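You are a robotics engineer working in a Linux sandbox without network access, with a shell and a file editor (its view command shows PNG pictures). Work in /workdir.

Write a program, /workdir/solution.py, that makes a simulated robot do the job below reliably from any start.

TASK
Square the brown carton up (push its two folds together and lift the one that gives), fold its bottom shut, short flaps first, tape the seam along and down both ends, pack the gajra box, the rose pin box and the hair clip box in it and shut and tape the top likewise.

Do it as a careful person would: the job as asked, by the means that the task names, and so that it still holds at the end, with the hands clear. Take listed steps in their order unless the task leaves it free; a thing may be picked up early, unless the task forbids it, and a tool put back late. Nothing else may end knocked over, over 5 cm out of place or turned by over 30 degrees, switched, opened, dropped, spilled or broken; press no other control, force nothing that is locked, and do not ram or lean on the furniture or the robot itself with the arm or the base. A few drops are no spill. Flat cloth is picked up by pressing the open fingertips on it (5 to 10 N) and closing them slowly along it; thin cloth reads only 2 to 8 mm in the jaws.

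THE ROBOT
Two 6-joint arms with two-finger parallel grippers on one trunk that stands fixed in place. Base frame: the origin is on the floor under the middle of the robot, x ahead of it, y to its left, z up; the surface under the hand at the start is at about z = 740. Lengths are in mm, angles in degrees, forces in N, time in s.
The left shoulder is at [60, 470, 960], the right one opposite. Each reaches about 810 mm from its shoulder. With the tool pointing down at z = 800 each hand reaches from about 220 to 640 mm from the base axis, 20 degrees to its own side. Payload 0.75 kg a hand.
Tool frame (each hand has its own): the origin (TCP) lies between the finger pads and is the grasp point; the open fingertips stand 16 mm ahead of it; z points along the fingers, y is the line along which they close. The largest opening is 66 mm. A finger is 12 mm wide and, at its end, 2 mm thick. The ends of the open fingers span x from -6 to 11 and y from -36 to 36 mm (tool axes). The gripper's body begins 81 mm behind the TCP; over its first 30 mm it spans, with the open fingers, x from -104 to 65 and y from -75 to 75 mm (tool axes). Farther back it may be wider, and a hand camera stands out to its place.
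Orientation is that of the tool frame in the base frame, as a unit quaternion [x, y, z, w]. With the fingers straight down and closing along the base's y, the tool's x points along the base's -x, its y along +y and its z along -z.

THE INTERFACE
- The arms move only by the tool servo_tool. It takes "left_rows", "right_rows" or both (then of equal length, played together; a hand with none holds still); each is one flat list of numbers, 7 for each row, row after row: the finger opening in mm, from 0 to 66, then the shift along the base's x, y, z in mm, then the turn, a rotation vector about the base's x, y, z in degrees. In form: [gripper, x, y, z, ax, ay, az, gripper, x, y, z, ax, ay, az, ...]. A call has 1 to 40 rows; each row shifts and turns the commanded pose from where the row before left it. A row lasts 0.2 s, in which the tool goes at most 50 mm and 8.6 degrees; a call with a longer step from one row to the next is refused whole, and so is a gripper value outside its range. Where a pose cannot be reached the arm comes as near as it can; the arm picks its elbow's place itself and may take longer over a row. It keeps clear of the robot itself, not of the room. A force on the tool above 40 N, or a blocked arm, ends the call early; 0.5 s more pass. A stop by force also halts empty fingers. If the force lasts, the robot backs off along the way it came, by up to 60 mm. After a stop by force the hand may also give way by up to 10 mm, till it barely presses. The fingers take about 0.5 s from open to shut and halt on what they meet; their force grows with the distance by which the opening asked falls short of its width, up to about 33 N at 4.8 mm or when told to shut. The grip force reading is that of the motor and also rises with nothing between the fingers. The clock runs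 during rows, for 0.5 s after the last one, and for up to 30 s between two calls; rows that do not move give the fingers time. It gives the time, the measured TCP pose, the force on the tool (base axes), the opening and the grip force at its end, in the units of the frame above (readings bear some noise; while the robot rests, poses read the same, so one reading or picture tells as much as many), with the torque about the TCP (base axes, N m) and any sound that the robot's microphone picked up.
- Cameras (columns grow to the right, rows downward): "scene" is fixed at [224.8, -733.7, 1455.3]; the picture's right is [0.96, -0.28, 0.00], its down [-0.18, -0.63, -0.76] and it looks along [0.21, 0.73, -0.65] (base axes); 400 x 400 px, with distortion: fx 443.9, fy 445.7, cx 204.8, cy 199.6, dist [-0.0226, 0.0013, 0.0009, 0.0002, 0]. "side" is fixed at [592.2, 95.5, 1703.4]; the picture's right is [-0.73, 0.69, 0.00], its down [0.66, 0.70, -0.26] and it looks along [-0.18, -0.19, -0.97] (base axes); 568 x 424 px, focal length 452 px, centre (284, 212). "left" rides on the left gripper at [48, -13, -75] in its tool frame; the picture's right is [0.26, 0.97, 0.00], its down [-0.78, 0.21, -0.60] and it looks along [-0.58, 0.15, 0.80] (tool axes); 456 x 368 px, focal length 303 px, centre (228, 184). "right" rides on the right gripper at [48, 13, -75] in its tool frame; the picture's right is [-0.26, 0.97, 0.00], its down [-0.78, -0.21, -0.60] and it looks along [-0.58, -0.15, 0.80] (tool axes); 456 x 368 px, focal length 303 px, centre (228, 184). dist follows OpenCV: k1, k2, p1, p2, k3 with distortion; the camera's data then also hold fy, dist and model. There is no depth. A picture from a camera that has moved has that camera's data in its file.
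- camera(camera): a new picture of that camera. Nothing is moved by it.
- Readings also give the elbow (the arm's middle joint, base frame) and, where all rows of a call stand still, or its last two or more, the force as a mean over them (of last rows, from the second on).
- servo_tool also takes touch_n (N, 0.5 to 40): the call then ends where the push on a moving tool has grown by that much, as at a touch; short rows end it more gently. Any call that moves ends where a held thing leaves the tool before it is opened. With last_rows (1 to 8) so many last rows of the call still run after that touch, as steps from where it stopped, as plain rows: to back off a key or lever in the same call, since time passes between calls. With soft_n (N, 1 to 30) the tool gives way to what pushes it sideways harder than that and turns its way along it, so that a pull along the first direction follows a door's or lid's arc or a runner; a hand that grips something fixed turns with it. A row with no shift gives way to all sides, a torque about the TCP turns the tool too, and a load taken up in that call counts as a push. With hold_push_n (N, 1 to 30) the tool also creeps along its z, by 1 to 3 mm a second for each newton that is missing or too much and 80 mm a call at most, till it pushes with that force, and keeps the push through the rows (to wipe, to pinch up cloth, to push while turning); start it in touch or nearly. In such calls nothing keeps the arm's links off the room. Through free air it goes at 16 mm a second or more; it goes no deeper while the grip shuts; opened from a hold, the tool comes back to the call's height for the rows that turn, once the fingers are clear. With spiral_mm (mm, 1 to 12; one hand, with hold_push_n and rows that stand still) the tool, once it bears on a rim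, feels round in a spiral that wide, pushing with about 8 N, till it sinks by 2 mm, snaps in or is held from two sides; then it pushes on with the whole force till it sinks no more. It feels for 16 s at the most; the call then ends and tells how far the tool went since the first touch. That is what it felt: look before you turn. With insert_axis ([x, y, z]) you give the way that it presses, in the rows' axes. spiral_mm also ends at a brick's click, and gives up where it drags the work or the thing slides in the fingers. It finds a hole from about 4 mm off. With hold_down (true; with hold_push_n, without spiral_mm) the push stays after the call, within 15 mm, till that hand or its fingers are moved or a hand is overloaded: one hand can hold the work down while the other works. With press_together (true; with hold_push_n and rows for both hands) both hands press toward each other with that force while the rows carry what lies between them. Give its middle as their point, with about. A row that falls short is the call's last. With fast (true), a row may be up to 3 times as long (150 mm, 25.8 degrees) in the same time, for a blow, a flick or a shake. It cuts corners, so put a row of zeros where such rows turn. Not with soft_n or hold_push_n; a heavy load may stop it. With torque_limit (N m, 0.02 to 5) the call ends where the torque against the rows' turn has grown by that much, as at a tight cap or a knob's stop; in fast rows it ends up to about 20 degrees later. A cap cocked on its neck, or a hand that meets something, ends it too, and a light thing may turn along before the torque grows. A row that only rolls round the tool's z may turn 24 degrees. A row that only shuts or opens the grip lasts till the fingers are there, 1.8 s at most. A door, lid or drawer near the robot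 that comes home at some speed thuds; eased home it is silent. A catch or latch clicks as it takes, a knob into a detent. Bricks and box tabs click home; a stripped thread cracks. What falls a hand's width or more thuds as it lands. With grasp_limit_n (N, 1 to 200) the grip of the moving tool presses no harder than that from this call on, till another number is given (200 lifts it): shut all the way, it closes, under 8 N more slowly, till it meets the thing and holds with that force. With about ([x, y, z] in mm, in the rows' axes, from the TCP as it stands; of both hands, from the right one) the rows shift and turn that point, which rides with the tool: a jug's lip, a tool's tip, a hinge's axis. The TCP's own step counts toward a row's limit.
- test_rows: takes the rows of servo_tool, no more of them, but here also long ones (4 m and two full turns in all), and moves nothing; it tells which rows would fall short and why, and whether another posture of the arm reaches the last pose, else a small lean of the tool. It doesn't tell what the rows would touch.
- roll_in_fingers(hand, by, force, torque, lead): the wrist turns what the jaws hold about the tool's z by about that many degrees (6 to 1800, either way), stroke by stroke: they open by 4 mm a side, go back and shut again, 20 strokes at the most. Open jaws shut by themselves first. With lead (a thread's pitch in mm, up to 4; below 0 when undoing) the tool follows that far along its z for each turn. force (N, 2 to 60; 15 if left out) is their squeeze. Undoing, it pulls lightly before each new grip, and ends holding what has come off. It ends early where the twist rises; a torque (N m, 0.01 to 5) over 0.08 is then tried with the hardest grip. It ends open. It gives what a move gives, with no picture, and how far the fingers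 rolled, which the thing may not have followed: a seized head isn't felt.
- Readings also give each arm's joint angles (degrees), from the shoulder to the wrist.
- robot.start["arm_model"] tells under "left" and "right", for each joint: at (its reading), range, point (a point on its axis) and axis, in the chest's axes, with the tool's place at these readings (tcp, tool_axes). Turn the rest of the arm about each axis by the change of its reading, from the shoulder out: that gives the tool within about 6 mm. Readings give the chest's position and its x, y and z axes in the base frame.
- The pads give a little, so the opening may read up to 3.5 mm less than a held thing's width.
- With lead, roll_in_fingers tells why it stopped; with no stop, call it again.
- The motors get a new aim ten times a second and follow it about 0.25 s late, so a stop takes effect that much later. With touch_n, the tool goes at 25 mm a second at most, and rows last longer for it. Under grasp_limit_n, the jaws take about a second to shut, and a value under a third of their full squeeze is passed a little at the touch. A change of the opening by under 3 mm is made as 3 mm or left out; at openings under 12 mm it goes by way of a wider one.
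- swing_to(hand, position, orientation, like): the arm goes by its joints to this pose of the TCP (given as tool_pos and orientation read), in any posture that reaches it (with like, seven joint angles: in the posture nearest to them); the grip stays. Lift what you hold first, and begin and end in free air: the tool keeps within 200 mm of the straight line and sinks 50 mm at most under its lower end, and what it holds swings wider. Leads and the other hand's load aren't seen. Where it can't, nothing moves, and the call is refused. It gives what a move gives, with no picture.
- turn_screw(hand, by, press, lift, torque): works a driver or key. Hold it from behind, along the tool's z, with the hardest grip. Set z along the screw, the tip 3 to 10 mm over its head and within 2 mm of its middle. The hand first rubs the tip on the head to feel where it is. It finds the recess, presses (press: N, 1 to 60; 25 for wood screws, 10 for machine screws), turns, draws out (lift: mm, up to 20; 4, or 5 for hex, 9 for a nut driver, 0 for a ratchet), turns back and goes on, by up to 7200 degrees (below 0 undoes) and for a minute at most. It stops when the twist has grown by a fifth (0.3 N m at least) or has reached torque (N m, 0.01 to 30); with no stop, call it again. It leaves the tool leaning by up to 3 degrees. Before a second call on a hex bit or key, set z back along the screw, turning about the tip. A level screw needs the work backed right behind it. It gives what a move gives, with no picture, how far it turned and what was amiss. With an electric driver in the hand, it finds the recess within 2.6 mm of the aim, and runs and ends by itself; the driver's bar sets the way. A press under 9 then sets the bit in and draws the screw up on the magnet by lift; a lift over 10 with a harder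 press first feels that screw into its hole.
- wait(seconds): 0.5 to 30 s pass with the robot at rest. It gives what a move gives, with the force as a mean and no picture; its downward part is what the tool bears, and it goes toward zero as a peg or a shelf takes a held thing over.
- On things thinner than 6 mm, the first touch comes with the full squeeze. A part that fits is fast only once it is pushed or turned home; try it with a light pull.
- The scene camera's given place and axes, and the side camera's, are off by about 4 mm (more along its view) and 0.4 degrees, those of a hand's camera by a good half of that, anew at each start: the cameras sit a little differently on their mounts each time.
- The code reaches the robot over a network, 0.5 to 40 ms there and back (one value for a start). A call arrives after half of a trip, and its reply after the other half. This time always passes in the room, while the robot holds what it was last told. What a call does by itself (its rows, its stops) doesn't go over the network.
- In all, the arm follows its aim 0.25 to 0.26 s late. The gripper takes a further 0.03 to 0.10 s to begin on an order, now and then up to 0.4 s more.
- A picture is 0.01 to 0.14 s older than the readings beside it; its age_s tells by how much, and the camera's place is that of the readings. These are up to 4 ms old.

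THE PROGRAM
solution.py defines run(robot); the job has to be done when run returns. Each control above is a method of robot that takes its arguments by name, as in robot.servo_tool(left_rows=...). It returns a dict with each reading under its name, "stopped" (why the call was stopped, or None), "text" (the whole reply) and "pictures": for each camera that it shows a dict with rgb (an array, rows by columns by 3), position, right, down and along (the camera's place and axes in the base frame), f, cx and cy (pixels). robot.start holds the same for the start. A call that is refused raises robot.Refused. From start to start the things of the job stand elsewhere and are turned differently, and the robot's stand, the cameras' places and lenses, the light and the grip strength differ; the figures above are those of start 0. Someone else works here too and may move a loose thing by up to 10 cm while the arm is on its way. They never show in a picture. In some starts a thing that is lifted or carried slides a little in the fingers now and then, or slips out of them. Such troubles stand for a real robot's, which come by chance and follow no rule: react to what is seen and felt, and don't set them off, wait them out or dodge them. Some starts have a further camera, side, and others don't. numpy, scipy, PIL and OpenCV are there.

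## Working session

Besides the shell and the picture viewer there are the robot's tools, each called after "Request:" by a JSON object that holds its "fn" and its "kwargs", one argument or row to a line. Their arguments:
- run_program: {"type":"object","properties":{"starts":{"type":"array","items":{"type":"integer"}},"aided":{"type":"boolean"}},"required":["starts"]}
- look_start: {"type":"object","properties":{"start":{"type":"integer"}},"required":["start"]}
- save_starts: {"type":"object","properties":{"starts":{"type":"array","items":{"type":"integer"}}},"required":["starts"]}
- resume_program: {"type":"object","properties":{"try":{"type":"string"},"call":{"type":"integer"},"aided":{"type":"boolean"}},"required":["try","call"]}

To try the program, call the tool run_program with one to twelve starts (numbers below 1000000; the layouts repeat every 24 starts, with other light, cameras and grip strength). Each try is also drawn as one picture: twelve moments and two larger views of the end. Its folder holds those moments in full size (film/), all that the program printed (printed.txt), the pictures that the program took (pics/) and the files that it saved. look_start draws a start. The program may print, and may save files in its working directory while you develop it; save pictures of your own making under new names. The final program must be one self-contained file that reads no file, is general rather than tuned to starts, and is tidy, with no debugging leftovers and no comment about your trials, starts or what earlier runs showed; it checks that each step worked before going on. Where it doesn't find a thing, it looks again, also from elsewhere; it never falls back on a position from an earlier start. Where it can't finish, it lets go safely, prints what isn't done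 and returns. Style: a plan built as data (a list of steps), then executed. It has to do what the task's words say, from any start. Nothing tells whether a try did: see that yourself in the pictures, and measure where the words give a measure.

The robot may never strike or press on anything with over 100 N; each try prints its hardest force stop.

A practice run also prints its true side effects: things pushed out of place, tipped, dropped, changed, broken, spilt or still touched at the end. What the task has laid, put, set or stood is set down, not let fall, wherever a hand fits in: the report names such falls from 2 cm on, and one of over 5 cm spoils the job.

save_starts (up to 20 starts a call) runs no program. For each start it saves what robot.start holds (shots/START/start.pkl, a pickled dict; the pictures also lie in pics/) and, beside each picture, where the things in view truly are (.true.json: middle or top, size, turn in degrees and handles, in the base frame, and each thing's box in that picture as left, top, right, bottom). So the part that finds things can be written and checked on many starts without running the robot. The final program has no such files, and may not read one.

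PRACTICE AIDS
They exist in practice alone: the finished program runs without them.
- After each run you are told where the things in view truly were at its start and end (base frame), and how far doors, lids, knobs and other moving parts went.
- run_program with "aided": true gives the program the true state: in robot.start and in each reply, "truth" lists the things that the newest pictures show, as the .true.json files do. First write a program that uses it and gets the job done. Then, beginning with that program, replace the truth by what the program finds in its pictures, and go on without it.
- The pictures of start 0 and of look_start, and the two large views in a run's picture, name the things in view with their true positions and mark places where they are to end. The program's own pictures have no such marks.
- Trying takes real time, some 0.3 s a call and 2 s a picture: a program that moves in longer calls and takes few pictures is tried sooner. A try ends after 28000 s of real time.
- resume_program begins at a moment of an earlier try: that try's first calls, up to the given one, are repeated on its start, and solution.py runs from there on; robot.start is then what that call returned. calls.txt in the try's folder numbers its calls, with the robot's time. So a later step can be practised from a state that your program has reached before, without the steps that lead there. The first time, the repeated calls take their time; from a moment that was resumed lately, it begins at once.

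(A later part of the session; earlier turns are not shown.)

```bash
cd /workdir && cat src/head.py src/core.py src/dev.py b.py ed.py lg.sh lv.sh
```

```text
"""Squares up a flat carton, folds and tapes its bottom, packs three boxes in it, and folds and tapes its top."""

import re
from dataclasses import dataclass, replace
from itertools import product

import cv2
import numpy as np
from scipy.optimize import least_squares
from scipy.spatial.transform import Rotation

# ---------------------------------------------------------------- geometry

X, Y, Z = np.eye(3)
HANDS = ("left", "right")
TABLE = 740.0


def vec(*values):
    return np.array(values, float)


def unit(v):
    return np.asarray(v, float) / np.linalg.norm(v)


def level(v):
    """The horizontal direction of a vector."""
    return unit(vec(v[0], v[1], 0))


def az(degrees):
    """The horizontal direction with this azimuth."""
    return vec(np.cos(np.radians(degrees)), np.sin(np.radians(degrees)), 0)


def azimuth(v):
    return np.degrees(np.arctan2(v[1], v[0]))


def wrap(degrees, period=360):
    return (degrees + period / 2) % period - period / 2


def sin(degrees):
    return np.sin(np.radians(degrees))


def cos(degrees):
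    return np.cos(np.radians(degrees))


def rmat(rotation_vector):
    return Rotation.from_rotvec(rotation_vector, degrees=True).as_matrix()


def rvec(R):
    return Rotation.from_matrix(R).as_rotvec(degrees=True)


def rot(axis, degrees):
    x, y, z = unit(axis)
    K = np.array([[0, -z, y], [z, 0, -x], [-y, x, 0]])
    return np.eye(3) + sin(degrees) * K + (1 - cos(degrees)) * K @ K


def slerp(A, B, t):
    return rmat(rvec(B @ A.T) * t) @ A


def tool(z, y):
    """The tool frame whose fingers point along z and close along y."""
    z = unit(z)
    y = unit(y - z * np.dot(y, z))
    return np.column_stack([np.cross(y, z), y, z])


def leaning(d, tilt):
    """Fingers side by side, tilted from straight down toward the direction d."""
    return tool(unit(d) * sin(tilt) - Z * cos(tilt), np.cross(Z, d))


DOWN = tool(-Z, Y)
HALF_TURN = rot(Z, 180)

# ---------------------------------------------------------------- the arms

SHOULDER = {"left": vec(60, 470, 960), "right": vec(60, -470, 960)}
MIRROR = {"left": -1, "right": 1}
UPPER_ARM, FOREARM, HAND, TIP = vec(60, 0, 300), 300.0, 215.7, 16.0
FLANGE = np.array([[0, 0, 1], [0, 1, 0], [-1, 0, 0.0]])
STIFFNESS = vec(60, 250, 220, 30, 100, 30)  # N m per radian
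FRICTION = vec(0.28, 0.57, 0.49, 0.11, 0.10, 0.27)  # degrees that a moving joint trails
SAG = vec(0, 1.0, 1.25, 7.0, 5.0, 0)  # degrees per metre of lever


def chain(hand, q):
    """Fingertip place, tool frame, and each joint's place and axis at joint angles q."""
    s = MIRROR[hand]
    waist = rot(Z, s * q[0])
    elbow = SHOULDER[hand] + waist @ rot(Y, q[1]) @ UPPER_ARM
    fore = waist @ rot(Y, q[1] + q[2] - 90) @ rot(X, s * q[3])
    wrist = elbow + fore[:, 0] * FOREARM
    R = fore @ rot(Y, q[4]) @ rot(X, s * q[5]) @ FLANGE
    places = np.array([SHOULDER[hand], SHOULDER[hand], elbow, wrist, wrist, wrist])
    axes = np.array([s * Z, waist[:, 1], waist[:, 1], s * fore[:, 0], fore[:, 1], s * R[:, 2]])
    return wrist + R[:, 2] * HAND, R, places, axes


def joints(hand, tip, R, near=None):
    """Joint angles for a fingertip pose, with the wrist bent down or else as near as may be to other angles.
    Beyond the reach they are those of the stretched arm."""
    s = MIRROR[hand]
    w = tip - R[:, 2] * HAND - SHOULDER[hand]
    upper = np.linalg.norm(UPPER_ARM)
    d = min(np.linalg.norm(w), upper + FOREARM - 1)
    at_shoulder = np.degrees(np.arccos((upper**2 + d**2 - FOREARM**2) / (2 * upper * d)))
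    at_elbow = np.degrees(np.arccos((upper**2 + FOREARM**2 - d**2) / (2 * upper * FOREARM)))
    crank = np.degrees(np.arctan2(UPPER_ARM[0], UPPER_ARM[2]))
    q2 = 90 - np.degrees(np.arctan2(w[2], np.hypot(w[0], w[1]))) - at_shoulder - crank
    q3 = 180 - at_elbow + crank
    M = (rot(Z, azimuth(w)) @ rot(Y, q2 + q3 - 90)).T @ R @ FLANGE.T
    q4, q6 = np.degrees(np.arctan2([M[1, 0], M[0, 1]], [-M[2, 0], M[0, 2]]))
    q = vec(s * azimuth(w), q2, q3, s * q4, np.degrees(np.arccos(np.clip(M[0, 0], -1, 1))), s * q6)
    if near is None:
        return q
    both = [near + wrap(p - near) for p in (q, q * vec(1, 1, 1, 1, -1, 1) + vec(0, 0, 0, 180, 0, 180))]
    return min(both, key=lambda p: np.abs(p - near).sum())


def margin(hand, ways, near=None):
    """How far, roughly in degrees, a path stays from the arm's limits (below 0: beyond them)."""
    least = np.inf
    for a, b in zip([ways[0]] + ways, ways):
        count = 1 + int(max(np.linalg.norm(b.tip - a.tip) / 40, np.linalg.norm(rvec(b.R @ a.R.T)) / 15))
        for t in np.arange(1, count + 1) / count:
            tip, R = a.tip + (b.tip - a.tip) * t, slerp(a.R, b.R, t)
            q = near = joints(hand, tip, R, near)
            reach = np.linalg.norm(tip - R[:, 2] * HAND - SHOULDER[hand])
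            least = min(least, (597 - reach) / 2, 68 - q[1], 150 - q[2], 168 - abs(q[3]),
                        116 - q[4], q[4] + 98, abs(q[4]) - 12, 171 - abs(q[5]))
    return least


def give(hand, q, push):
    """Degrees by which the joints yield to the arm's weight and to the hand's push."""
    tip, R, places, axes = chain(hand, q)

    def lever(point, force):
        return np.sum(np.cross(point - places, force) * axes, axis=1) / 1000

    elbow, wrist = places[2], places[3]
    weight = (lever(wrist + R[:, 2] * 80, -Z) + lever((elbow + wrist) / 2, -Z) * vec(0, 1, 1, 0, 0, 0)
              + lever(elbow, -Z) * vec(0, 1.5, 0, 0, 0, 0))
    return SAG * weight - np.degrees(lever(tip, push) / STIFFNESS)


class Way:
    """A waypoint: fingertip place, tool frame, opening (None keeps it) and the hand's push."""

    def __init__(self, tip, R, grip=None, push=(0, 0, 0)):
        self.tip, self.R, self.grip, self.push = np.asarray(tip, float), R, grip, np.asarray(push, float)

    def shifted(self, by, grip=None, push=(0, 0, 0)):
        return Way(self.tip + by, self.R, grip, push)

    def toward(self, end, share):
        return Way(self.tip + (end.tip - self.tip) * share, slerp(self.R, end.R, share),
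                   self.grip if end.grip is None else end.grip, self.push + (end.push - self.push) * share)


class Trouble(Exception):
    """A step did not work."""


class Rig:
    """Moves the fingertips along waypoints, making up for the joints' zero errors, sag and friction."""

    def __init__(self, robot):
        self.robot = robot
        self.reading = robot.start
        self.sent, self.goal, self.q, self.aim, self.slack = {}, {}, {}, {}, {}
        self.zero = {hand: np.zeros(6) for hand in HANDS}
        self.relaxed, self.rips = set(), 0
        for hand in HANDS:
            self.restart(hand, 66.0)
            self.sent[hand] = (vec(*self.reading[hand + "_tool_pos"]) + Z * 8, DOWN)

    def note(self, reply):
        self.reading = reply
        self.rips += reply.get("heard", "").count("rip")
        return reply

    def read_angles(self, hand):
        R = Rotation.from_quat(self.reading[hand + "_orientation"]).as_matrix()
        rough = np.delete(vec(*self.reading[hand + "_joint angles"]), 2)
        return joints(hand, vec(*self.reading[hand + "_tool_pos"]) + R[:, 2] * TIP, R, rough)

    def angles(self, hand):
        return self.read_angles(hand) + self.zero[hand]

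    def pose(self, hand):
        return chain(hand, self.angles(hand))[:2]

    def set_zero(self, hand, zero):
        self.q[hand], self.zero[hand] = self.q[hand] + zero - self.zero[hand], zero
        self.goal[hand] = Way(*chain(hand, self.q[hand])[:2], self.goal[hand].grip)

    def force(self, hand):
        return vec(*self.reading.get(hand + "_mean force", self.reading[hand + "_ft_force"]))

    def lag(self, hand):
        return self.pose(hand)[0] - self.goal[hand].tip

    def width(self, hand):
        return self.reading[hand + "_grip_width"]

    def restart(self, hand, grip):
        """After a stop the robot takes the measured pose as its command."""
        self.goal[hand] = Way(*self.pose(hand), grip)
        q = self.q[hand] = self.angles(hand)
        self.aim[hand], self.slack[hand] = q - self.zero[hand] - give(hand, q, np.zeros(3)), np.zeros(6)
        self.sent[hand] = self.command(hand, self.goal[hand])

    def command(self, hand, way):
        """The TCP pose to ask for so that the hand gets to this waypoint."""
        q = self.q[hand] = joints(hand, way.tip, way.R, self.q[hand])
        aim = q - self.zero[hand] - give(hand, q, way.push)
        self.slack[hand] = np.clip(self.slack[hand] + (aim - self.aim[hand]) / 0.4, -1, 1)
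        self.aim[hand] = aim
        tip, R = chain(hand, aim + FRICTION * self.slack[hand] * (abs(q[4]) > 8))[:2]
        return tip - R[:, 2] * TIP, R

    def subdivide(self, paths, step, turn):
        """The hands' waypoints side by side, in steps of a row's length."""
        plan, starts = [], self.goal
        for i in range(max(map(len, paths.values()))):
            ends = {hand: path[min(i, len(path) - 1)] for hand, path in paths.items()}
            count = 1 + int(max(max(np.linalg.norm(end.tip - starts[hand].tip) / step,
                                    np.linalg.norm(rvec(end.R @ starts[hand].R.T)) / turn)
                                for hand, end in ends.items()) - 1e-6)
            plan += [{hand: starts[hand].toward(end, (j + 1) / count) for hand, end in ends.items()}
                     for j in range(count)]
            starts = plan[-1]
        return plan

    def play(self, plan, options):
        """Plays as much of a plan as fits in one call. Returns for each row how much of the plan lay before it."""
        held = {hand: self.goal[hand] for hand in self.relaxed}
        rows, marks = {hand: [] for hand in {**held, **plan[0]}}, []
        for mark, ways in enumerate(plan):
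            if len(marks) > 34:
                break
            steps = {}
            for hand, way in {**held, **ways}.items():
                p, R = self.command(hand, way)
                steps[hand] = np.r_[p - self.sent[hand][0], rvec(R @ self.sent[hand][1].T)]
                self.goal[hand], self.sent[hand] = way, (p, R)
            parts = 1 + int(max(max(np.linalg.norm(s[:3]) / 48, np.linalg.norm(s[3:]) / 8.3) for s in steps.values()))
            marks += [mark] * parts
            for hand, s in steps.items():
                rows[hand] += [float(self.goal[hand].grip), *(s / parts).tolist()] * parts
        self.relaxed = set()
        self.note(self.robot.servo_tool(**{hand + "_rows": rows[hand] for hand in rows}, **options))
        return marks

    def move(self, step=30, turn=6, rest=0, free=0, options=None, **paths):
        """Plays each hand's waypoints, together. A free move also corrects that share of what the model missed.
        Returns whether it ran to its end."""
        plan = self.subdivide({hand: path if isinstance(path, list) else [path] for hand, path in paths.items()},
                              step, turn)
        plan += plan[-1:] * rest
        while plan:
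            widths = {hand: self.width(hand) for hand in paths}
            marks = self.play(plan, options or {})
            done, stop = marks[-1] + 1, self.reading["stopped"]
            if stop or any("out of reach" in key for key in self.reading):
                near = all(np.linalg.norm(self.lag(hand)) < 15 for hand in paths)
                kept = all(self.goal[hand].grip > 0 or widths[hand] < 1 or self.width(hand) > max(0.6 * widths[hand], 1)
                           for hand in paths)
                goals, self.relaxed = dict(self.goal), set(HANDS)
                for hand in HANDS:
                    self.restart(hand, goals[hand].grip)
                if not ("left the tool" in stop and kept if stop else near):
                    self.goal.update({hand: goals[hand] for hand in HANDS if hand not in paths})
                    return False
                row = re.search(r"row (\d+)", stop or "")
                done = marks[min(int(row[1]), len(marks)) - 1] + 1 if row else done
                self.goal = goals
            plan = plan[done:]
        for hand in set(paths) - self.relaxed if free else ():
            (tip, R), goal, (p, S) = self.pose(hand), self.goal[hand], self.sent[hand]
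            miss = tip - R[:, 2] * TIP - goal.tip + goal.R[:, 2] * TIP
            self.sent[hand] = (p + miss * free, S @ slerp(np.eye(3), goal.R.T @ R, free))
        return True

    def swing(self, hand, q, push=(0, 0, 0)):
        """Goes by the joints to a posture; unlike a move, this can pass the straight wrist."""
        self.q[hand], goal = q, Way(*chain(hand, q)[:2], self.goal[hand].grip, push)
        p, R = self.command(hand, goal)
        self.note(self.robot.swing_to(hand=hand, position=p.tolist(), like=np.insert(self.aim[hand], 2, 0).tolist(),
                                      orientation=Rotation.from_matrix(R).as_quat().tolist()))
        self.sent[hand], self.goal[hand] = (p, R), goal

    def shift(self, hand, by, grip=None, **how):
        return self.move(**{hand: self.goal[hand].shifted(by, grip)}, **how)

    def grip(self, hand, opening, rest=3):
        goal = self.goal[hand]
        return self.move(**{hand: goal.shifted(0, opening, goal.push)}, rest=rest)

import pickle, builtins, traceback, time, json
np.set_printoptions(precision=0,suppress=True,linewidth=200)
_LOG=open('log.txt','a')
def print(*a,**k): builtins.print(*a,file=_LOG,flush=True,**k)
TRUTH={}; SHOTS=[]; SNAPS=[]; OPT=globals().get('OPT',{})
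class Spy:
    def __init__(s,robot): s.r=robot; s.start=robot.start; s.Refused=robot.Refused; s.last=robot.start; s.n=OPT.get('call',0); s.take(robot.start)
    def take(s,r):
        for t in r.get('truth',[]): TRUTH[t['name']]=t
        if 'left_tool_pos' in r: s.last=r
        for k in r:
            if 'out of reach' in k: print('   SHORT',k[:5],r[k][:130])
        if r.get('heard') and (OPT.get('verbose') or set(r['heard'].split(', '))!={'rip'}): print('   HEARD',r['heard'].replace(', ',' '))
        if r.get('stopped'): print('   STOPPED',r['stopped'][:110])
        return r
    def __getattr__(s,name):
        if name.startswith('__'): raise AttributeError(name)
        def f(**kw):
            s.n+=1; r=s.take(getattr(s.r,name)(**kw))
            if name=='camera': SHOTS.append((s.n,kw['camera'],{k:v for k,v in s.last.items() if k not in('text','pictures','arm_model','truth')},dict(TRUTH)))
            return r
        return f
def true_carton(like):
    T=TRUTH
    if 'brown carton left wall' not in T or 'brown carton back wall' not in T: return None
    L,B=T['brown carton left wall'],T['brown carton back wall']; e=vec(*B['centre'])-vec(*B['pivot']); k=vec(*L['axis']); a=L['now']
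    pl=vec(*L['pivot']); pb=vec(*B['pivot']); e=unit(e); c=2*vec(*L['centre'])-pl; s=unit(vec(*L['centre'])-pl)
    F=T.get('brown carton'); m=(vec(*F['centre'])+vec(*B['centre']))/2 if F else vec(*B['centre'])
    yaw=like.yaw+wrap(azimuth(e)-like.yaw,180); out=replace(like,x=m[0],y=m[1],yaw=yaw,shear=a if like.stance!='upright' else 180-a); out.z=m[2]; out.tilt=np.degrees(np.arccos(abs(k[2])))
    if like.stance!='lying':
        for n in('front','back','left','right'):
            f=T.get(f"brown carton {n} {'top' if like.stance=='upright' else 'bottom'} flap")
            if f: d=vec(*f['pivot'])-m; setattr(out,SIDES[int(round((azimuth(d)-yaw)/90))%4],f['now'])
    return out
def cs(c): return f"{c.x:.0f},{c.y:.0f},{c.yaw:.0f} sh{c.shear:.0f}"+(f" f{c.near:.0f},{c.right:.0f},{c.far:.0f},{c.left:.0f}" if c.stance!='lying' else '')
def truegun(R):
    from scipy.optimize import least_squares
    g=TRUTH['red tape gun']; cc=vec(*g['centre']); d=cc-vec(*g['handles'][0]); G0=R@HALF_TURN@DOWN
    G=rmat(least_squares(lambda w:np.r_[rmat(w)@G0@vec(93.7,17.8,0)-d,(np.degrees(np.arccos((rmat(w)@G0)[2,2]))-g['tilt'])*1.5,.3*w@G0[:,0]],vec(0,0,0)).x)@G0
    return cc+G@vec(141.5,-50.5,0),G,G0
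def status(job):
    rig=job.rig; o=f"[{rig.reading['time_s']:.0f}|{rig.robot.n}]"
    for h in HANDS:
        p,R=rig.pose(h)
        if h in job.rests and np.linalg.norm(p-job.rests[h].tip)<30: continue
        if h not in OPT.get('hands',HANDS): continue
        o+=f" {h[0].upper()}{p.round().astype(int)} e{(p-rig.goal[h].tip).round().astype(int)} F{rig.force(h).round().astype(int)} g{rig.width(h):.0f}"+(f" lag{lag:.0f}" if (lag:=np.linalg.norm(rig.sent[h][0]-p+R[:,2]*TIP))>25 else '')
    c=job.carton and true_carton(job.carton)
    if c: o+=' T '+cs(c)+(f' tilt{c.tilt:.0f}' if 1.5<c.tilt<88.5 else '')
    g=TRUTH.get('red tape gun')
    if g and g['tilt']>25 and job.carton:
        r,G,G0=truegun(rig.pose('right')[1]); r=r-c.at(z=c.hinge('left')[0][2]+CARD); t=az(c.yaw)
        o+=f" roller{vec(r@t,r@az(c.yaw-90),r[2])} lean{np.degrees(np.arctan2(-G[:,0]@t,-G[2,0])):.0f} sw{np.degrees(np.arcsin(G[:,0]@np.cross(t,Z))):.0f} tw{np.degrees(np.arcsin(G[:,2]@t)):.0f} rel{rvec(G.T@G0)} in{(rig.pose('right')[0]-truegun(rig.pose('right')[1])[0])@G}"
    return o.replace('[ ','[').replace('  ',' ').replace('  ',' ')
def wrap_method(cls,name,after):
    f=getattr(cls,name)
    def g(s,*a,**k):
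        r=f(s,*a,**k); after(s,r,*a,**k); return r
    setattr(cls,name,g)
def _fc(s,r,*a,**k):
    c=true_carton(r)
    if c: print(f"  carton {cs(r)} err {r.x-c.x:.0f},{r.y-c.y:.0f},{r.yaw-c.yaw:.0f} T {cs(c)}")
def _th(name,r,tag):
    t=TRUTH.get(name)
    if t and r: print(f"  {tag} {name[:5]} {r.x:.0f},{r.y:.0f},{r.yaw:.0f} err {r.x-t['centre'][0]:.0f},{r.y-t['centre'][1]:.0f},{wrap(r.yaw-t['yaw'],180):.0f}")
    else: print(' ',tag,name,r and (round(r.x),round(r.y),round(r.yaw)))
wrap_method(Job,'find_carton',_fc)
wrap_method(Job,'find_box',lambda s,r,n,*a:_th(n,r,'box'))
wrap_method(Job,'find_gun',lambda s,r,*a:_th('red tape gun',r,'gun'))
wrap_method(Eyes,'close_look',lambda s,r,h,t:_th(getattr(t,'name','red tape gun'),r,'close '+h))
def _cal(s,r):
    print(f"  table {s.front:.0f},{s.edge:.0f} leaflet {s.leaflet.x:.0f},{s.leaflet.y:.0f} carton {cs(s.carton)} T {cs(true_carton(s.carton)) if true_carton(s.carton) else ''}",*[np.array2string(v,precision=1) for v in [*s.rig.zero.values()]])
wrap_method(Job,'take_stock',lambda s,r,v:_cal(s,r))
JOB=[]
for _n in('roll_top','roll_wall'): wrap_method(Job,_n,lambda s,r,*a,n=_n:print(' ',n,a[0],round(a[1]),'rips',r,f'g{s.rig.width("right"):.0f}'))
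_sa=Eyes.sight_along
def _sight(s,c):
    f=_sa(s,c)
    def g(n):
        r=f(n); print('  nose',r and f'{r.aside:.0f},{r.z-n.z:.0f} sw{r.swing:.0f}',status(JOB[0]).split(' T ')[-1]); return r
    return g
Eyes.sight_along=_sight
def _mv(s,r,**k):
    if OPT.get('verbose') and not k.get('free'):
        if OPT['verbose']>1: s.robot.camera(camera=OPT.get('cam','side'))
        print('  ',status(JOB[0]))
wrap_method(Rig,'move',_mv)
_move=Rig.move
def _checked(s,**kw):
    for h in HANDS:
        if h in kw and not kw.get('free'):
            ws=kw[h] if isinstance(kw[h],list) else [kw[h]]; mg=margin(h,[s.goal[h]]+ws,s.q[h])
            if mg<0: print('   margin',h,ws[-1].tip.round(),s.q[h].round(),'->',joints(h,ws[-1].tip,ws[-1].R,s.q[h]).round(),round(mg))
    return _move(s,**kw)
Rig.move=_checked
def flat(o):
    if isinstance(o,(Job,Rig,Eyes,Way,Block,Thing)): return ('@',type(o).__name__,{k:flat(v) for k,v in o.__dict__.items() if k not in('robot','reading','first') and not(k=='rig' and isinstance(o,Eyes))})
    if isinstance(o,dict): return {k:flat(v) for k,v in o.items()}
    if isinstance(o,list): return [flat(v) for v in o]
    return o
def unflat(o):
    if isinstance(o,tuple) and len(o)==3 and isinstance(o[0],str) and o[0]=='@':
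        x=object.__new__(globals()[o[1]]); x.__dict__.update({k:unflat(v) for k,v in o[2].items()}); return x
    if isinstance(o,dict): return {k:unflat(v) for k,v in o.items()}
    if isinstance(o,list): return [unflat(v) for v in o]
    return o
def run(robot):
    import zlib
    spy=Spy(robot); job=Job(spy); first=OPT.get('first',0); t0=time.time()
    if 'state' in OPT:
        st,T=pickle.loads(zlib.decompress(OPT['state'])); old=unflat(st); TRUTH.update(T)
        for k in('rig','eyes'): getattr(job,k).__dict__.update(old.__dict__.pop(k).__dict__)
        job.__dict__.update(old.__dict__)
    JOB.append(job)
    try:
        for i,(name,step,*args) in list(enumerate(PLAN))[first:OPT.get('last',99)+1]:
            SNAPS.append((i,spy.last['time_s'],spy.n,zlib.compress(pickle.dumps((flat(job),TRUTH)))))
            print(f'== {i} {name} {status(job)}')
            if 'execute' in globals() and not OPT.get('plain'): execute(job,step,args)
            else: step(job,*args)
        SNAPS.append((i+1,spy.last['time_s'],spy.n,zlib.compress(pickle.dumps((flat(job),TRUTH)))))
        print('== END',status(job))
    except Exception as e:
        tb=traceback.extract_tb(e.__traceback__); print('!! FAILED',repr(e),[f'{t.name}:{t.lineno}' for t in tb][-5:])
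        for c in job.eyes.fixed: spy.camera(camera=c)
        print(status(job))
    print(f'real {time.time()-t0:.0f}s')
    pickle.dump((SNAPS,SHOTS),open('data.pkl','wb'))
#!/usr/bin/env python3
"""b.py [RUN[_startN] STEP] [k=v ...]: build the dev solution.py (resuming at a plan step)"""
import sys,pickle,glob
pos=[a for a in sys.argv[1:] if '=' not in a]; OPT={k:eval(v) for k,v in(a.split('=') for a in sys.argv[1:] if '=' in a)}
if pos:
    r=pos[0]; d=glob.glob(f'runs/{int(r.split("_")[0]):03d}_'+('start'+r.split('_')[1] if '_' in r else '*'))[0]
    i,t,n,st=[s for s in pickle.load(open(d+'/data.pkl','rb'))[0] if s[0]==int(pos[1])][-1]
    calls=[l.split() for l in open(d+'/calls.txt') if l[0].isdigit()]; c=[int(l[0]) for l in calls if abs(float(l[1])-t)<.06 and l[3] in('servo_tool','swing_to')][-1]
    OPT.update(first=i,state=st,call=c); print('try',d[5:],'call',c)
src=''.join(open(f'src/{f}.py').read() for f in('head','core','shapes','eyes','moves','job'))+f'\nOPT={OPT!r}\n'+open('src/dev.py').read()+(open(f"x{OPT['x']}.py").read() if 'x' in OPT else '')
open('solution.py','w').write(src); compile(src,'solution.py','exec')
H,C,S,E,M,J,D=['src/%s.py'%n for n in('head','core','shapes','eyes','moves','job','dev')]
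def sub(f,a,b,n=1):
    s=open(f).read(); assert s.count(a)>=1,(f,a); open(f,'w').write(s.replace(a,b) if n==0 else s.replace(a,b,n))
def cut(f,a,b,new):
    s=open(f).read(); i=s.index(a); j=s.index(b,i); open(f,'w').write(s[:i]+new+s[j:])
#!/bin/bash
# lg.sh [pattern]: log of the newest run(s), short
n=$(ls -d runs/* | tail -1 | cut -c6-8)
for d in runs/${1:-$n}_*; do echo "## $d"; cat $d/log.txt | sed -E 's/ T [^r]*roller/ roller/' | grep -E "${G:-.}" | grep -vE "${V:-^$}" | cut -c1-${W:-190} | tail -${N:-200}; done
#!/bin/bash
./lg.sh $1 | sed -E 's/ F\[[^]]*\]//g; s/ lag[0-9]+//g; s/\.([ ]|\])/\1/g; s/^ +\[[0-9]+\|[0-9]+\]//'
```

```bash
cd /workdir && sed -n 268,560p src/job.py
```

```text
            far = [box for box in boxes if not choose("left", self.grips(box), self.obstacles(*boxes))]
            if in_the_way:
                box, grip = self.take_box("left", in_the_way[0].name, self.grips)
                self.put_box("left", self.parking(box, grip) or box, grip)
                self.rest("left")
            elif far:
                self.pull_closer(far[0])
                self.find_box(far[0].name)
            else:
                return
        raise Trouble("there is no room for the boxes")

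    # ------------------------------------------------------------ squaring up

    def slide_flat(self):
        """Drags the flat carton under both hands to where its folds can be reached."""
        goal = self.squeeze_spot()
        for attempt in range(4):
            carton = self.find_carton()
            if carton.apart(goal) < 14:
                return
            paths = {}
            for hand, end in zip(HANDS, (-1, 1)):
                options = []
                for along, across, tilt, turn in product((110, 145), (0, -45, -85), (0, 15, 30, 42), (0, -30, 30)):
                    a, b = (c.at(along * end, across, TABLE + 7) for c in (carton, goal))
                    way = Way(a, leaning(rot(Z, turn) @ level(a - SHOULDER[hand]), tilt), 0, -Z * 9)
                    pull = way.push + unit(b - a + 1e-3) * 3
                    ways = [way.shifted(Z * 40, 0), way, way.shifted(0, 0, pull), way.shifted(b - a, 0, pull),
                            way.shifted(b - a, 0, way.push), way.shifted(b - a + Z * 40, 0)]
                    options.append((tilt / 10 + abs(turn) / 15 + along / 30 - across / 30, ways, ways))
                paths[hand] = self.pick(hand, options, "the flat carton", carton)
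                self.go(hand, paths[hand][0])
            self.must(**{hand: path[1:] for hand, path in paths.items()}, step=7)
            self.carton = goal
            self.rest()
        raise Trouble("the flat carton does not slide into place")

    def squeeze_open(self):
        """Holds the left fold, pushes the right fold toward it and lifts it past square. The flat carton gives only
        when it is pushed right at its creases, so the height of the right one is measured from the table."""
        rig, carton = self.rig, self.find_carton()
        _, e, _, k = carton.frame()
        fold = carton.at(-170, 0, TABLE + 3)
        lift = min((rot(k, -12) @ tool(-Z, e * roll) for roll in (1, -1)), key=lambda R: abs(joints("right", fold, R)[5]))
        finger = lift[:, 1] * np.sign(lift[:, 1] @ e) * 30

        def stop(angle, force, roll, pitch):
            R = rot(e, pitch) @ rot(k, np.interp(angle, (30, 100), (30, 42))) @ tool(-Z, -e * roll)
            return Way(fold + e * 2, R, 0, e * force - Z * 3)

        def lifter(angle, force, height=0):
            corner = fold + e * (LENGTH + 1 + WIDTH * cos(angle)) + Z * (WIDTH * sin(angle) + height)
            return Way(corner - finger, lift, 60, -unit(corner - fold) * force)

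        roll, pitch = self.pick("left", [(abs(pitch) / 5, [stop(0, 0, roll, pitch).shifted(Z * z - e * 14) for z in (60, 5)],
                                         (roll, pitch)) for roll in (1, -1) for pitch in (0, 8, 16)], "the fold", carton)
        first = {"left": stop(0, 0, roll, pitch).shifted(-e * 16, 0, -Z * 2), "right": lifter(0, 0).shifted(e * 22 - Z, 60, -Z * 3)}
        for hand in HANDS:
            self.go(hand, first[hand].shifted(Z * 50, first[hand].grip))
        self.must(**first, step=6, rest=2)
        crease = rig.pose("right")[0][2] + 7 + (0, -2, 2)[self.attempt % 3]
        height = crease - lifter(2, 0).tip[2]
        for gap in (20, 16, 13, 10):
            self.must(left=stop(0, 1, roll, pitch), right=lifter(2, 0, height).shifted(e * gap), step=4, rest=1)
            height += crease - rig.pose("right")[0][2]
        force = 13 + 1.5 * min(self.attempt, 2)
        for arc in (((2, 3), (2, 6)), ((5, 9),), ((9, force),), ((22, force), (35, 10), (50, 7), (70, 5), (85, 4), (100, 4))):
            self.must(left=[stop(*step, roll, pitch) for step in arc], right=[lifter(*step, height) for step in arc], step=4, rest=1)
        rig.move(right=rig.goal["right"], rest=10)
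        back = (85, 70, 55, 40)
        self.must(right=[lifter(angle, 0, 3) for angle in back[:2]] + [lifter(70, 0, 8).shifted(e * 45), lifter(70, 0, 70).shifted(e * 50)],
                  left=[stop(100, 0, roll, pitch)] * 3 + [stop(60, 0, roll, pitch).shifted(Z * 60 - e * 50)], step=7)
        self.carton = replace(carton, shear=55)
        self.carton.x, self.carton.y, _ = fold + e * (100 + WIDTH / 2 * cos(55))
        self.rest()
        if self.find_carton("shear").shear < 35:
            raise Trouble("the carton did not open")

    def stand_up(self):
        """Pinches the upper wall through the open end and turns the carton up onto its top flaps."""
        carton = self.find_carton("shear")
        hinge, axes = wall_frame(carton)
        e, _, k = axes.T
        spot = self.fold_spot()
        goal = Carton(spot.x + 10, min(-120, self.edge - 260), -90, "bottom up", carton.shear + 6)
        end, end_axes = wall_frame(goal)
        options = []
        for along, turn, roll in product((0, -25, -50), (0, -12, -24, 12), (1, -1)):
            R = tool(rot(Z, turn) @ -k, Z * roll)
            held = Way(hinge + e * along - k * 6 + Z * CARD / 2, R)
            ways = [Way(held.tip - R[:, 2] * back + Z * up, rot(np.cross(Z, R[:, 2]), tilt) @ R, 64)
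                    for back, up, tilt in ((100, 6, 36), (62, 0, 25), (0, 0, 7))]
            pose = carried(held, (hinge, axes))
            middle, last = carton.frame()[0], goal.frame()[0]
            for f, height in ((0, 25), (0.2, 62), (0.45, 45), (0.75, 35), (1, 18), (1, 0)):
                A = slerp(axes, end_axes, f)
                centre = middle + (last - middle) * min(1, f / 0.45) + Z * height
                ways.append(pose(centre + A @ axes.T @ (hinge - middle) * vec(1, 1, 1), A))
            ways[-1].tip[2] = ways[-2].tip[2] - 18
            options.append((abs(along) / 12 + abs(turn) / 6, ways, ways))
        ways = self.pick("right", options, "the carton's open end", carton)
        self.go("right", ways[0])
        self.must(right=ways[1:3], step=10, rest=1)
        self.pinch("right")
        self.must(right=ways[3:], step=10, turn=4, rest=2)
        self.carton = goal

    def bend_square(self):
        """While the right hand holds a long wall, the left one pushes the carton past square, so that it stays so."""
        held = self.rig.goal["right"]
        for reach in (140, 146, 150, 150):
            carton = self.find_carton("shear")
            if carton.shear > 85:
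                break
            hinge, axes = wall_frame(carton)
            e, n, _ = axes.T
            corner = (hinge - e * LENGTH / 2) * vec(1, 1, 0) + Z * 850
            options = []
            for turn, tilt, roll in product((0, -15, 15, -30), (58, 50, 66), (0, 180)):
                R, ways = leaning(rot(Z, turn) @ e, tilt) @ rot(Z, roll), []
                for angle in np.linspace(carton.shear, reach, 6):
                    s = e * cos(angle) + n * sin(angle)
                    out = np.cross(Z, s)
                    ways.append(Way(corner - s * 110 + out * (CARD + 5), R, 0, -out * np.interp(angle, (70, 130), (3, 8))))
                ways = [ways[0].shifted(-e * 45, 0)] + ways
                options.append((abs(turn) / 10 + abs(tilt - 58) / 4, ways, ways))
            ways = self.pick("left", options, "the short wall", carton)
            self.go("left", ways[0])
            self.must(left=ways[1:], step=5, rest=20)
            self.must(left=[way.shifted(0) for way in ways[-2::-1]], step=10)
            self.must(right=[held.shifted(Z * 12)] * 5 + [held], step=4, rest=1)
            self.carton = replace(carton, shear=86)
            self.carton.x, self.carton.y, _ = hinge - (e * cos(86) + n * sin(86)) * WIDTH / 2
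            self.rest("left")
        if abs(carton.shear - 90) > 12:
            raise Trouble("the carton does not stay square")
        self.carry(self.fold_spot(), held)

    def carry(self, goal, held, lift=14):
        """Takes the pinched carton to a place, either way round, and lets go."""
        pose, options = carried(held, (self.carton.at(), rot(Z, self.carton.yaw))), []
        for turn in wrap(goal.yaw - self.carton.yaw + vec(0, 180)):
            ways = [pose(self.carton.at() + (goal.at() - self.carton.at()) * f + Z * lift,
                         rot(Z, self.carton.yaw + turn * f)) for f in np.linspace(0, 1, 5)]
            ways.append(ways[-1].shifted(-Z * (lift + 1)))
            options.append((abs(turn) / 10, ways, ways))
        self.must(right=self.pick("right", options, "the carton's next place", self.carton), step=10, turn=4, rest=1)
        self.release("right", 45)
        self.back_off("right", 100)
        self.carton = replace(self.carton, x=goal.x, y=goal.y, yaw=goal.yaw)

    def hold_right_flap(self, goal, height):
        """Pinches the right long flap from above, down to this height over its crease, ready to carry it to a place."""
        carton, options = self.carton, []
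        hinge, out = carton.hinge("right")
        for roll in (1, -1):
            way = Way(hinge + out * CARD / 2 + Z * height, tool(-Z, out * roll), 45)
            last = carried(way, (carton.at(), rot(Z, carton.yaw)))(goal.at(), rot(Z, goal.yaw))
            options.append((0, [way.shifted(Z * (92 - height), 45), way, last], way))
        way = self.pick("right", options, "the long flap", carton)
        self.go("right", way.shifted(Z * (92 - height), 45))
        self.must(right=way, step=12)
        self.pinch("right")
        return way

    def bring_to(self, goal):
        """Slides the standing carton to a place."""
        for attempt in range(3):
            if self.find_carton().apart(goal) < 25:
                return
            self.carry(goal, self.hold_right_flap(goal, 22), 4 if self.packed else 12)
            self.rest("right")
        raise Trouble("the carton does not get to its place")

    # ------------------------------------------------------------ the flaps

    def fold_short_flaps(self):
        self.rest()
        for side in SHORT:
            self.fold_short_flap(side)

    def fold_short_flap(self, side):
        """Bends the flap in by its top, then opens the fingers so that the outer one presses it past flat."""
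        carton = self.find_carton()
        hinge, out = carton.hinge(side)
        axis = np.cross(out, Z)

        def at(R, angle, radius, tilt, gap, opening=None):
            bent, tilted, share = rot(axis, angle), rot(axis, tilt), min(angle / 30, 1)
            tip = hinge - R[:, 0] * 22 + bent @ (Z * radius + out * CARD) - tilted @ out * gap / 2 - Z * 5 * share
            return Way(tip, tilted @ R, gap if opening is None else opening, -Z * 4 * share)

        bending = [(angle, 42, angle, CARD, 0) for angle in (15, 30, 45, 55)]
        pressing = [(57, 42, 53, 14), (60, 42, 50, 18), (63, 42, 43, 26), (66, 41, 35, 34), (69, 40, 27, 46),
                    (90, 37, 22, 46), (100, 35, 10, 46), (110, 35, 0, 46), (120, 38, 0, 46), (132, 44, 0, 46)]
        leaving = [(90, 36, 0, 46), (50, 75, 0, 46), (20, 115, 0, 46)]
        rolls = [tool(-Z, out * roll) for roll in (1, -1)]
        R = self.pick("right", [(0, [at(R, *step) for step in bending + pressing + leaving], R) for R in rolls],
                      "a short flap", carton)
        start = at(R, 0, 42, 0, CARD, 55)
        self.go("right", start.shifted(Z * 50, 55))
        self.must(right=start, step=12)
        self.pinch("right")
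        self.rig.move(right=[at(R, *step) for step in bending], step=4, turn=4, rest=1)
        self.must(right=[at(R, *step) for step in pressing], step=4, turn=4, rest=15)
        self.must(right=[at(R, *step).shifted(0) for step in leaving], step=10)
        setattr(self.carton, side, 70)
        self.rest("right")

    def shut_long_flaps(self):
        """The right hand holds the short flaps down while the left one bends its long flap over them. Then the right
        hand pushes the other one shut, and the left one ends up holding both."""
        rig = self.rig
        self.bring_to(self.seam_spot())
        carton = self.carton
        hinge, o = carton.hinge("left")
        t, middle = az(carton.yaw), carton.at(z=hinge[2])
        R = tool(-Z * cos(60) - t * sin(60), o)

        def side(angle, opening=0, back=0, force=3):
            bent, share = rot(np.cross(o, Z), angle), np.clip(angle / 30, 0, 1)
            tip = hinge + bent @ (t * 55 + Z * 32 + o * CARD / 2 - R[:, 2] * back) - Z * 3 * share
            return Way(tip, rot(np.cross(o, Z), max(angle, -12)) @ R, opening, -Z * force * share - o * max(force - 3, 0))

        def pusher(angle, force=0, off=0):
            normal = -o * cos(angle) + Z * sin(angle)
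            tip = middle - o * WIDTH / 2 - t * 3 + (Z * cos(angle) + o * sin(angle)) * 50 + normal * (7 + off)
            return Way(tip, leaning(o, 35) @ HALF_TURN, 66, -normal * force)

        def straddle(height, across, force):
            return Way(middle + t * 78 + Z * (4 + height) + o * across, leaning(-t, 28), 66, -Z * force)

        presser = Way(middle - o * 10 - Z * 20, leaning(o, 15) @ HALF_TURN, 66)
        above = presser.shifted(-presser.R[:, 2] * 105, 66)
        self.go("right", above)
        self.go("left", side(carton.left, 44, 68))
        self.must(right=presser, left=side(carton.left, 44), step=10, rest=1)
        if carton.left < -15:
            self.must(left=[side(angle, 24) for angle in np.linspace(carton.left, 0, 5)], step=5, turn=4)
        self.pinch("left")
        self.must(left=[side(angle) for angle in (0, 10, 20, 30, 40, 52)], step=5, turn=4, rest=1)
        self.must(right=[above, pusher(0, 0, 30).shifted(Z * 50), pusher(0, 0, 25)], step=15)
        self.must(right=[pusher(0), pusher(0, 6), pusher(20, 8), pusher(40, 9)],
                  left=[side(52), side(52, force=7), side(52, force=8)], step=6)
        self.must(right=[pusher(60, 10), pusher(78, 11), pusher(93, 12)], left=[side(52, force=7), side(52, force=5), side(52)], step=6, rest=2)
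        rig.move(left=side(50, 22, force=0), rest=2)
        self.must(left=side(48, 22, 70, 0).shifted(Z * 6), step=12)
        self.must(left=[rig.goal["left"].shifted(Z * 50), straddle(85, 22, 0).shifted(t * 30, 66), straddle(65, 22, 0)])
        self.must(left=[straddle(43, 14, 4), straddle(32, 3, 6), straddle(17, -3, 9), straddle(0, -2, 13), straddle(0, 0, 15)], step=6, rest=2)
        self.must(right=[pusher(93, 0, 40).shifted(-o * 20), pusher(93, 0, 90).shifted(-o * 130)], step=15)
        self.carton = replace(carton, near=90, far=90, left=90, right=90)
        self.rest("right")
        self.find_carton()

    # ------------------------------------------------------------ the tape

    def take_gun(self):
        """Grips the handle from above, the hand's small camera toward the nose, and lets the gun hang."""
        for attempt in range(4):
            gun = self.find_gun()
            tip, R = gun.at(-43, -18, TABLE + 3), rot(Z, gun.yaw) @ DOWN @ HALF_TURN
            roll = joints("right", tip, R)[5]
            way = Way(tip, R @ rot(Z, np.clip(roll, -167, 167) - roll), 55)
            self.gun_grip = self.gun_grip or way
            self.go("right", way.shifted(Z * 70, 55))
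            if not self.still_there(gun):
                self.rest("right")
                continue
            self.must(right=way, step=10, rest=1)
            self.rig.grip("right", 0, 5)
            if self.holds_gun():
                self.rig.move(right=way.shifted(Z * 160, push=GUN_WEIGHT), step=12)
            if self.holds_gun():
                self.glide("right", TURNING[:2], 0, GUN_WEIGHT)
                self.rig.swing("right", TURNING[2], GUN_WEIGHT)
                return self.glide("right", TURNING[3:], 0, GUN_WEIGHT)
            self.release("right", 55)
            self.back_off("right", 80)
            self.rest("right")
        raise Trouble("the tape gun could not be gripped")

    def still_there(self, thing):
        return True

    def holds_gun(self):
        return 14 < self.rig.width("right") < 28

    def put_gun(self):
        way = self.gun_grip
        above = way.shifted(Z * 160)
        self.glide("right", TURNING[:1:-1], 0, GUN_WEIGHT)
        self.rig.swing("right", TURNING[1], GUN_WEIGHT)
```

```bash
cd /workdir && cat src/shapes.py src/moves.py
```

```text
# ---------------------------------------------------------------- the things

BOXES = {"gajra box": vec(125, 52, 36), "hair clip box": vec(85, 50, 34), "rose pin box": vec(105, 45, 30)}
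CARD = 3.5
LENGTH, WIDTH, FLAP = 200.0, 140.0, 70.0
SIDES, SHORT = ("near", "right", "far", "left"), ("near", "far")
SIGNS = np.array([(1, 1), (1, -1), (-1, -1), (-1, 1)])


def quad(middle, a, b):
    return middle + SIGNS[:, :1] * a + SIGNS[:, 1:] * b


class Block:
    """A solid cuboid."""

    def __init__(self, centre, R, size):
        self.centre, self.R, self.half = np.asarray(centre, float), R, np.asarray(size, float) / 2

    def distance(self, points):
        beyond = np.abs((points - self.centre) @ self.R) - self.half
        return np.linalg.norm(np.maximum(beyond, 0), axis=-1) + np.minimum(beyond.max(axis=-1), 0)

    def faces(self):
        a = (self.R * self.half).T
        return np.array([quad(self.centre + s * a[i], a[i - 1], a[i - 2]) for i in range(3) for s in (1, -1)])


@dataclass
class Thing:
    """Something whose middle is at x, y and whose long side has the azimuth yaw."""
    x: float
    y: float
    yaw: float

    def at(self, along=0, across=0, z=TABLE):
        return vec(self.x, self.y, z) + az(self.yaw) * along + az(self.yaw + 90) * across

    def block(self, along, across, low, size):
        return Block(self.at(along, across, low + size[2] / 2), rot(Z, self.yaw), size)

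    def faces(self):
        return np.concatenate([block.faces() for block in self.blocks()])

    def corners(self):
        return self.faces().reshape(-1, 3)

    def apart(self, other):
        """Roughly how far, in mm, this pose is from another."""
        return np.hypot(self.x - other.x, self.y - other.y) + abs(wrap(self.yaw - other.yaw, 180))


@dataclass
class Box(Thing):
    name: str
    size: np.ndarray
    foot: float = TABLE

    def blocks(self):
        return [self.block(0, 0, self.foot, self.size)]


class Gun(Thing):
    """The tape gun as it lies, its nose toward yaw."""
    ROLLER = vec(141.5, -50.5, 0)
    MIDDLE = TABLE + 29

    def blocks(self):
        return [self.block(-89, -18, TABLE, (128, 22, 49)), self.block(35, 8.5, TABLE, (104, 104, 58)),
                self.block(115, -35, TABLE, (76, 56, 56))]

    def faces(self):
        """Its red parts: the handle and the hub."""
        rim = np.array([self.at(35, 8.5, TABLE + 56) + az(a) * 38 for a in range(0, 390, 30)])
        hub = [[rim[::3][:4].mean(axis=0), *rim[i:i + 3]] for i in range(0, 12, 2)]
        return np.concatenate([self.block(-89, -18, TABLE + 9, (128, 22, 40)).faces(), hub])


@dataclass
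class Nose(Thing):
    """The taped nose of the hanging gun. It travels toward yaw and the handle leans that way. The roller lies aside
    to the left of x, y, z, and the nose is swung to the left."""
    z: float
    lean: float
    aside: float = 0.0
    swing: float = 0.0

    def axes(self):
        return gun_axes(az(self.yaw), self.lean) @ rot(Y, -self.swing)

    def faces(self):
        rim = np.array([vec(-100, 5, 0)] + [az(a) * 12.5 for a in range(-85, 96, 30)] + [vec(-100, 15, 0)])
        band = np.array([[a + Z * 24, b + Z * 24, b - Z * 24, a - Z * 24] for a, b in zip(rim, rim[1:])])
        return self.at(0, self.aside, self.z) + band @ self.axes().T


@dataclass
class Turned(Thing):
    """Another thing, turned about a point by the rotation vector x, y, yaw."""
    thing: Thing
    pivot: np.ndarray

    def turn(self):
        return rmat([self.x, self.y, self.yaw])

    def faces(self):
        return self.pivot + (self.thing.faces() - self.pivot) @ self.turn().T


class Leaflet(Thing):
    """The leaning sheet, given by the middle of its foot, with yaw pointing to its back."""

    def blocks(self):
        R = rot(Z, self.yaw) @ rot(Y, 36)
        return [Block(self.at() + R @ vec(60, 0, 164), R, (120, 420, 328))]


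@dataclass
class Carton(Thing):
    """The carton: lying, standing bottom up on its top flaps, or upright. Shear is the angle between its walls.
    Standing, its yaw points to the robot, and the last four tell how far the upper flaps are folded in."""
    stance: str = "lying"
    shear: float = 2.0
    near: float = 0.0
    right: float = 0.0
    far: float = 0.0
    left: float = 0.0

    def frame(self):
        """Its middle, and the directions of the long walls, the short walls and the tube."""
        e = az(self.yaw)
        if self.stance == "lying":
            n, z = Z, TABLE + CARD + WIDTH / 2 * sin(self.shear)
        else:
            n, z = np.cross(Z, e), TABLE + (116 if self.stance == "bottom up" else 52.5)
        return vec(self.x, self.y, z), e, e * cos(self.shear) + n * sin(self.shear), np.cross(e, n)

    def hinge(self, side, end=1):
        """The middle of a flap's crease and the outward normal of its wall."""
        middle, e, s, k = self.frame()
        sign = 1 if side in ("near", "right") else -1
        if side in SHORT:
            return middle + e * sign * LENGTH / 2 + k * end * 42, np.cross(s, k) * sign
        return middle + s * sign * WIDTH / 2 + k * end * 45.5, np.cross(k, e) * sign

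    def faces(self):
        k, faces = self.frame()[3], []
        for side in SIDES:
            (upper, out), lower = self.hinge(side), self.hinge(side, -1)[0]
            along = np.cross(k, out) * (WIDTH if side in SHORT else LENGTH) / 2
            faces.append(quad((upper + lower) / 2 + out * CARD, along * 1.03, (upper - lower) / 2))
            for end, crease, angle in ((1, upper, getattr(self, side)), (-1, lower, 90 * (self.stance == "upright"))):
                up, face = k * end * cos(angle) - out * sin(angle), out * cos(angle) + k * end * sin(angle)
                faces.append(quad(crease + up * FLAP / 2 + face * CARD * 0.7, along, up * FLAP / 2))
        return np.array(faces)

    def corners(self):
        if self.shear > 5:
            return super().corners()
        profile = ((-170, 0), (30, 0), (170, 5), (170, 12), (-30, 12), (-170, 7))
        return np.array([self.at(along, across, TABLE + z) for along, z in profile for across in (-116, 116)])

    def blocks(self):
        R = rot(Z, self.yaw)
        corners = self.corners() @ R
        low, high = corners.min(axis=0), corners.max(axis=0)
        return [Block(R @ (low + high) / 2, R, high - low)]


def hand_points(opening):
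    """Points on the outside of a gripper, from the fingertips in the tool's axes."""
    points = [(x, side * (opening / 2 + 2 + 0.31 * d), -d) for d in (0, 15, 30, 48, 65)
              for x in (-6 - 0.34 * d, 0, 6 + 0.43 * d) for side in (1, -1)]
    points += [(x, y, -d) for d in (88, 111) for x in (-33, 0, 33) for y in (-75, -38, 0, 38, 75)]
    points += [(65, y, -d) for d in (81, 111) for y in (-25, 0, 25)]
    points += [(x, y, -d) for d in (111, 151) for x in (-55, -108) for y in (-22, 22)]
    points += [(x, y, -d) for d in (165, 216) for x, y in 28 * SIGNS]
    return np.array(points)


def arm_blocks(hand, q):
    """A gripper's fingers, body and cameras, its wrist and its forearm."""
    tip, R, places, axes = chain(hand, q)
    parts = (((3, 0, -45), (50, 60, 70)), ((0, 0, -100), (66, 150, 26)), ((50, 0, -96), (32, 50, 32)),
             ((-80, 0, -131), (56, 46, 42)), ((0, 0, -175), (60, 60, 130)))
    along = unit(places[3] - places[2])
    return [Block(tip + R @ centre, R, size) for centre, size in parts] + [
        Block((places[2] + places[3]) / 2, tool(along, axes[4]), (60, 70, FOREARM + 40))]

# ---------------------------------------------------------------- planning free moves


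def clearance(ways, blocks, opening=None, load=None):
    """The least distance of a hand, and of the points it carries, from some blocks."""
    points = []
    for way in ways:
        opening = opening if way.grip is None else way.grip
        local = hand_points(opening or 0) if load is None else np.r_[hand_points(opening or 0), load]
        points.append(way.tip + local @ way.R.T)
    return min([block.distance(np.concatenate(points)).min() for block in blocks], default=np.inf)


def ease(hand, ways, blocks):
    """Up to 24 for a path that keeps off the arm's limits and the blocks; 0 where it cannot be taken."""
    room = min(clearance(ways, blocks), 12)
    play = min(margin(hand, ways), 12) if room > 0 else 0
    return room + play if play > 0 else 0


def choose(hand, options, blocks=()):
    """Of (cost, waypoints, result) options, the result that is easiest for its cost."""
    best = (-np.inf, None)
    for cost, ways, result in sorted(options, key=lambda option: option[0]):
        if 24 - cost <= best[0]:
            break
        value = ease(hand, ways, blocks)
        if value and value - cost > best[0]:
            best = (value - cost, result)
    return best[1]


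def joint_path(hand, stops):
    """Joint angles in small steps through these postures."""
    path = []
    for a, b in zip(stops, stops[1:]):
        count = 1 + int(np.abs((b - a) / vec(4, 5, 5, 7, 7, 7)).max())
        path += [a + (b - a) * t for t in np.arange(1, count + 1) / count]
    return path


def route(hand, first, last, blocks, opening, load=None):
    """Postures to pass between two postures so as to keep clear of the blocks."""
    def lifted(q, height):
        tip, R = chain(hand, q)[:2]
        return joints(hand, tip + Z * height, R, q)

    def room(path):
        return clearance([Way(*chain(hand, q)[:2]) for q in path], blocks, opening, load)

    enough, best = min(25, room([first, last]) - 3), (-np.inf, None)
    for up, over, back in sorted(product((0, 50, 110, 180), (0, 50, 110, 180), (0, 15, 35)),
                                 key=lambda option: option[0] + option[1] + 6 * option[2]):
        a, b = lifted(first, up), lifted(last, over)
        stops = [first, a, (a + b) / 2 - vec(0, back, 0, 0, 0, 0), b, last]
        if all(np.all(np.abs(q - stop)[3:] < 45) and q[4] < 122 for q, stop in ((a, first), (b, last))):
            best = max(best, (room(joint_path(hand, stops)), stops), key=lambda option: option[0])
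        if best[0] >= enough:
            break
    return best[1]


def box_grip(box, tilt=0, along=0, side=0, depth=20):
    """The fingertips' pose for holding a box across its width."""
    return Way(box.at(along, 0, box.foot + box.size[2] - depth), rot(az(box.yaw), side) @ leaning(az(box.yaw), tilt))


def carried(way, frame):
    """A function that gives the waypoint for other places of a frame (origin, axes) that is fixed to the hand."""
    tip, R = frame[1].T @ (way.tip - frame[0]), frame[1].T @ way.R
    return lambda origin, axes, **more: Way(origin + axes @ tip, axes @ R, **more)


def wall_frame(carton):
    """The frame of the long wall by which the carton is stood up and carried."""
    (hinge, out), k = carton.hinge("right"), carton.frame()[3]
    return hinge, np.column_stack([np.cross(out, k), out, k])


def gun_axes(t, lean):
    """The axes of the gun hanging nose down, leaning toward the direction t in which it travels."""
    nose, flank = -Z * cos(lean) - t * sin(lean), np.cross(Z, t)
    return np.column_stack([nose, np.cross(flank, nose), flank])
```

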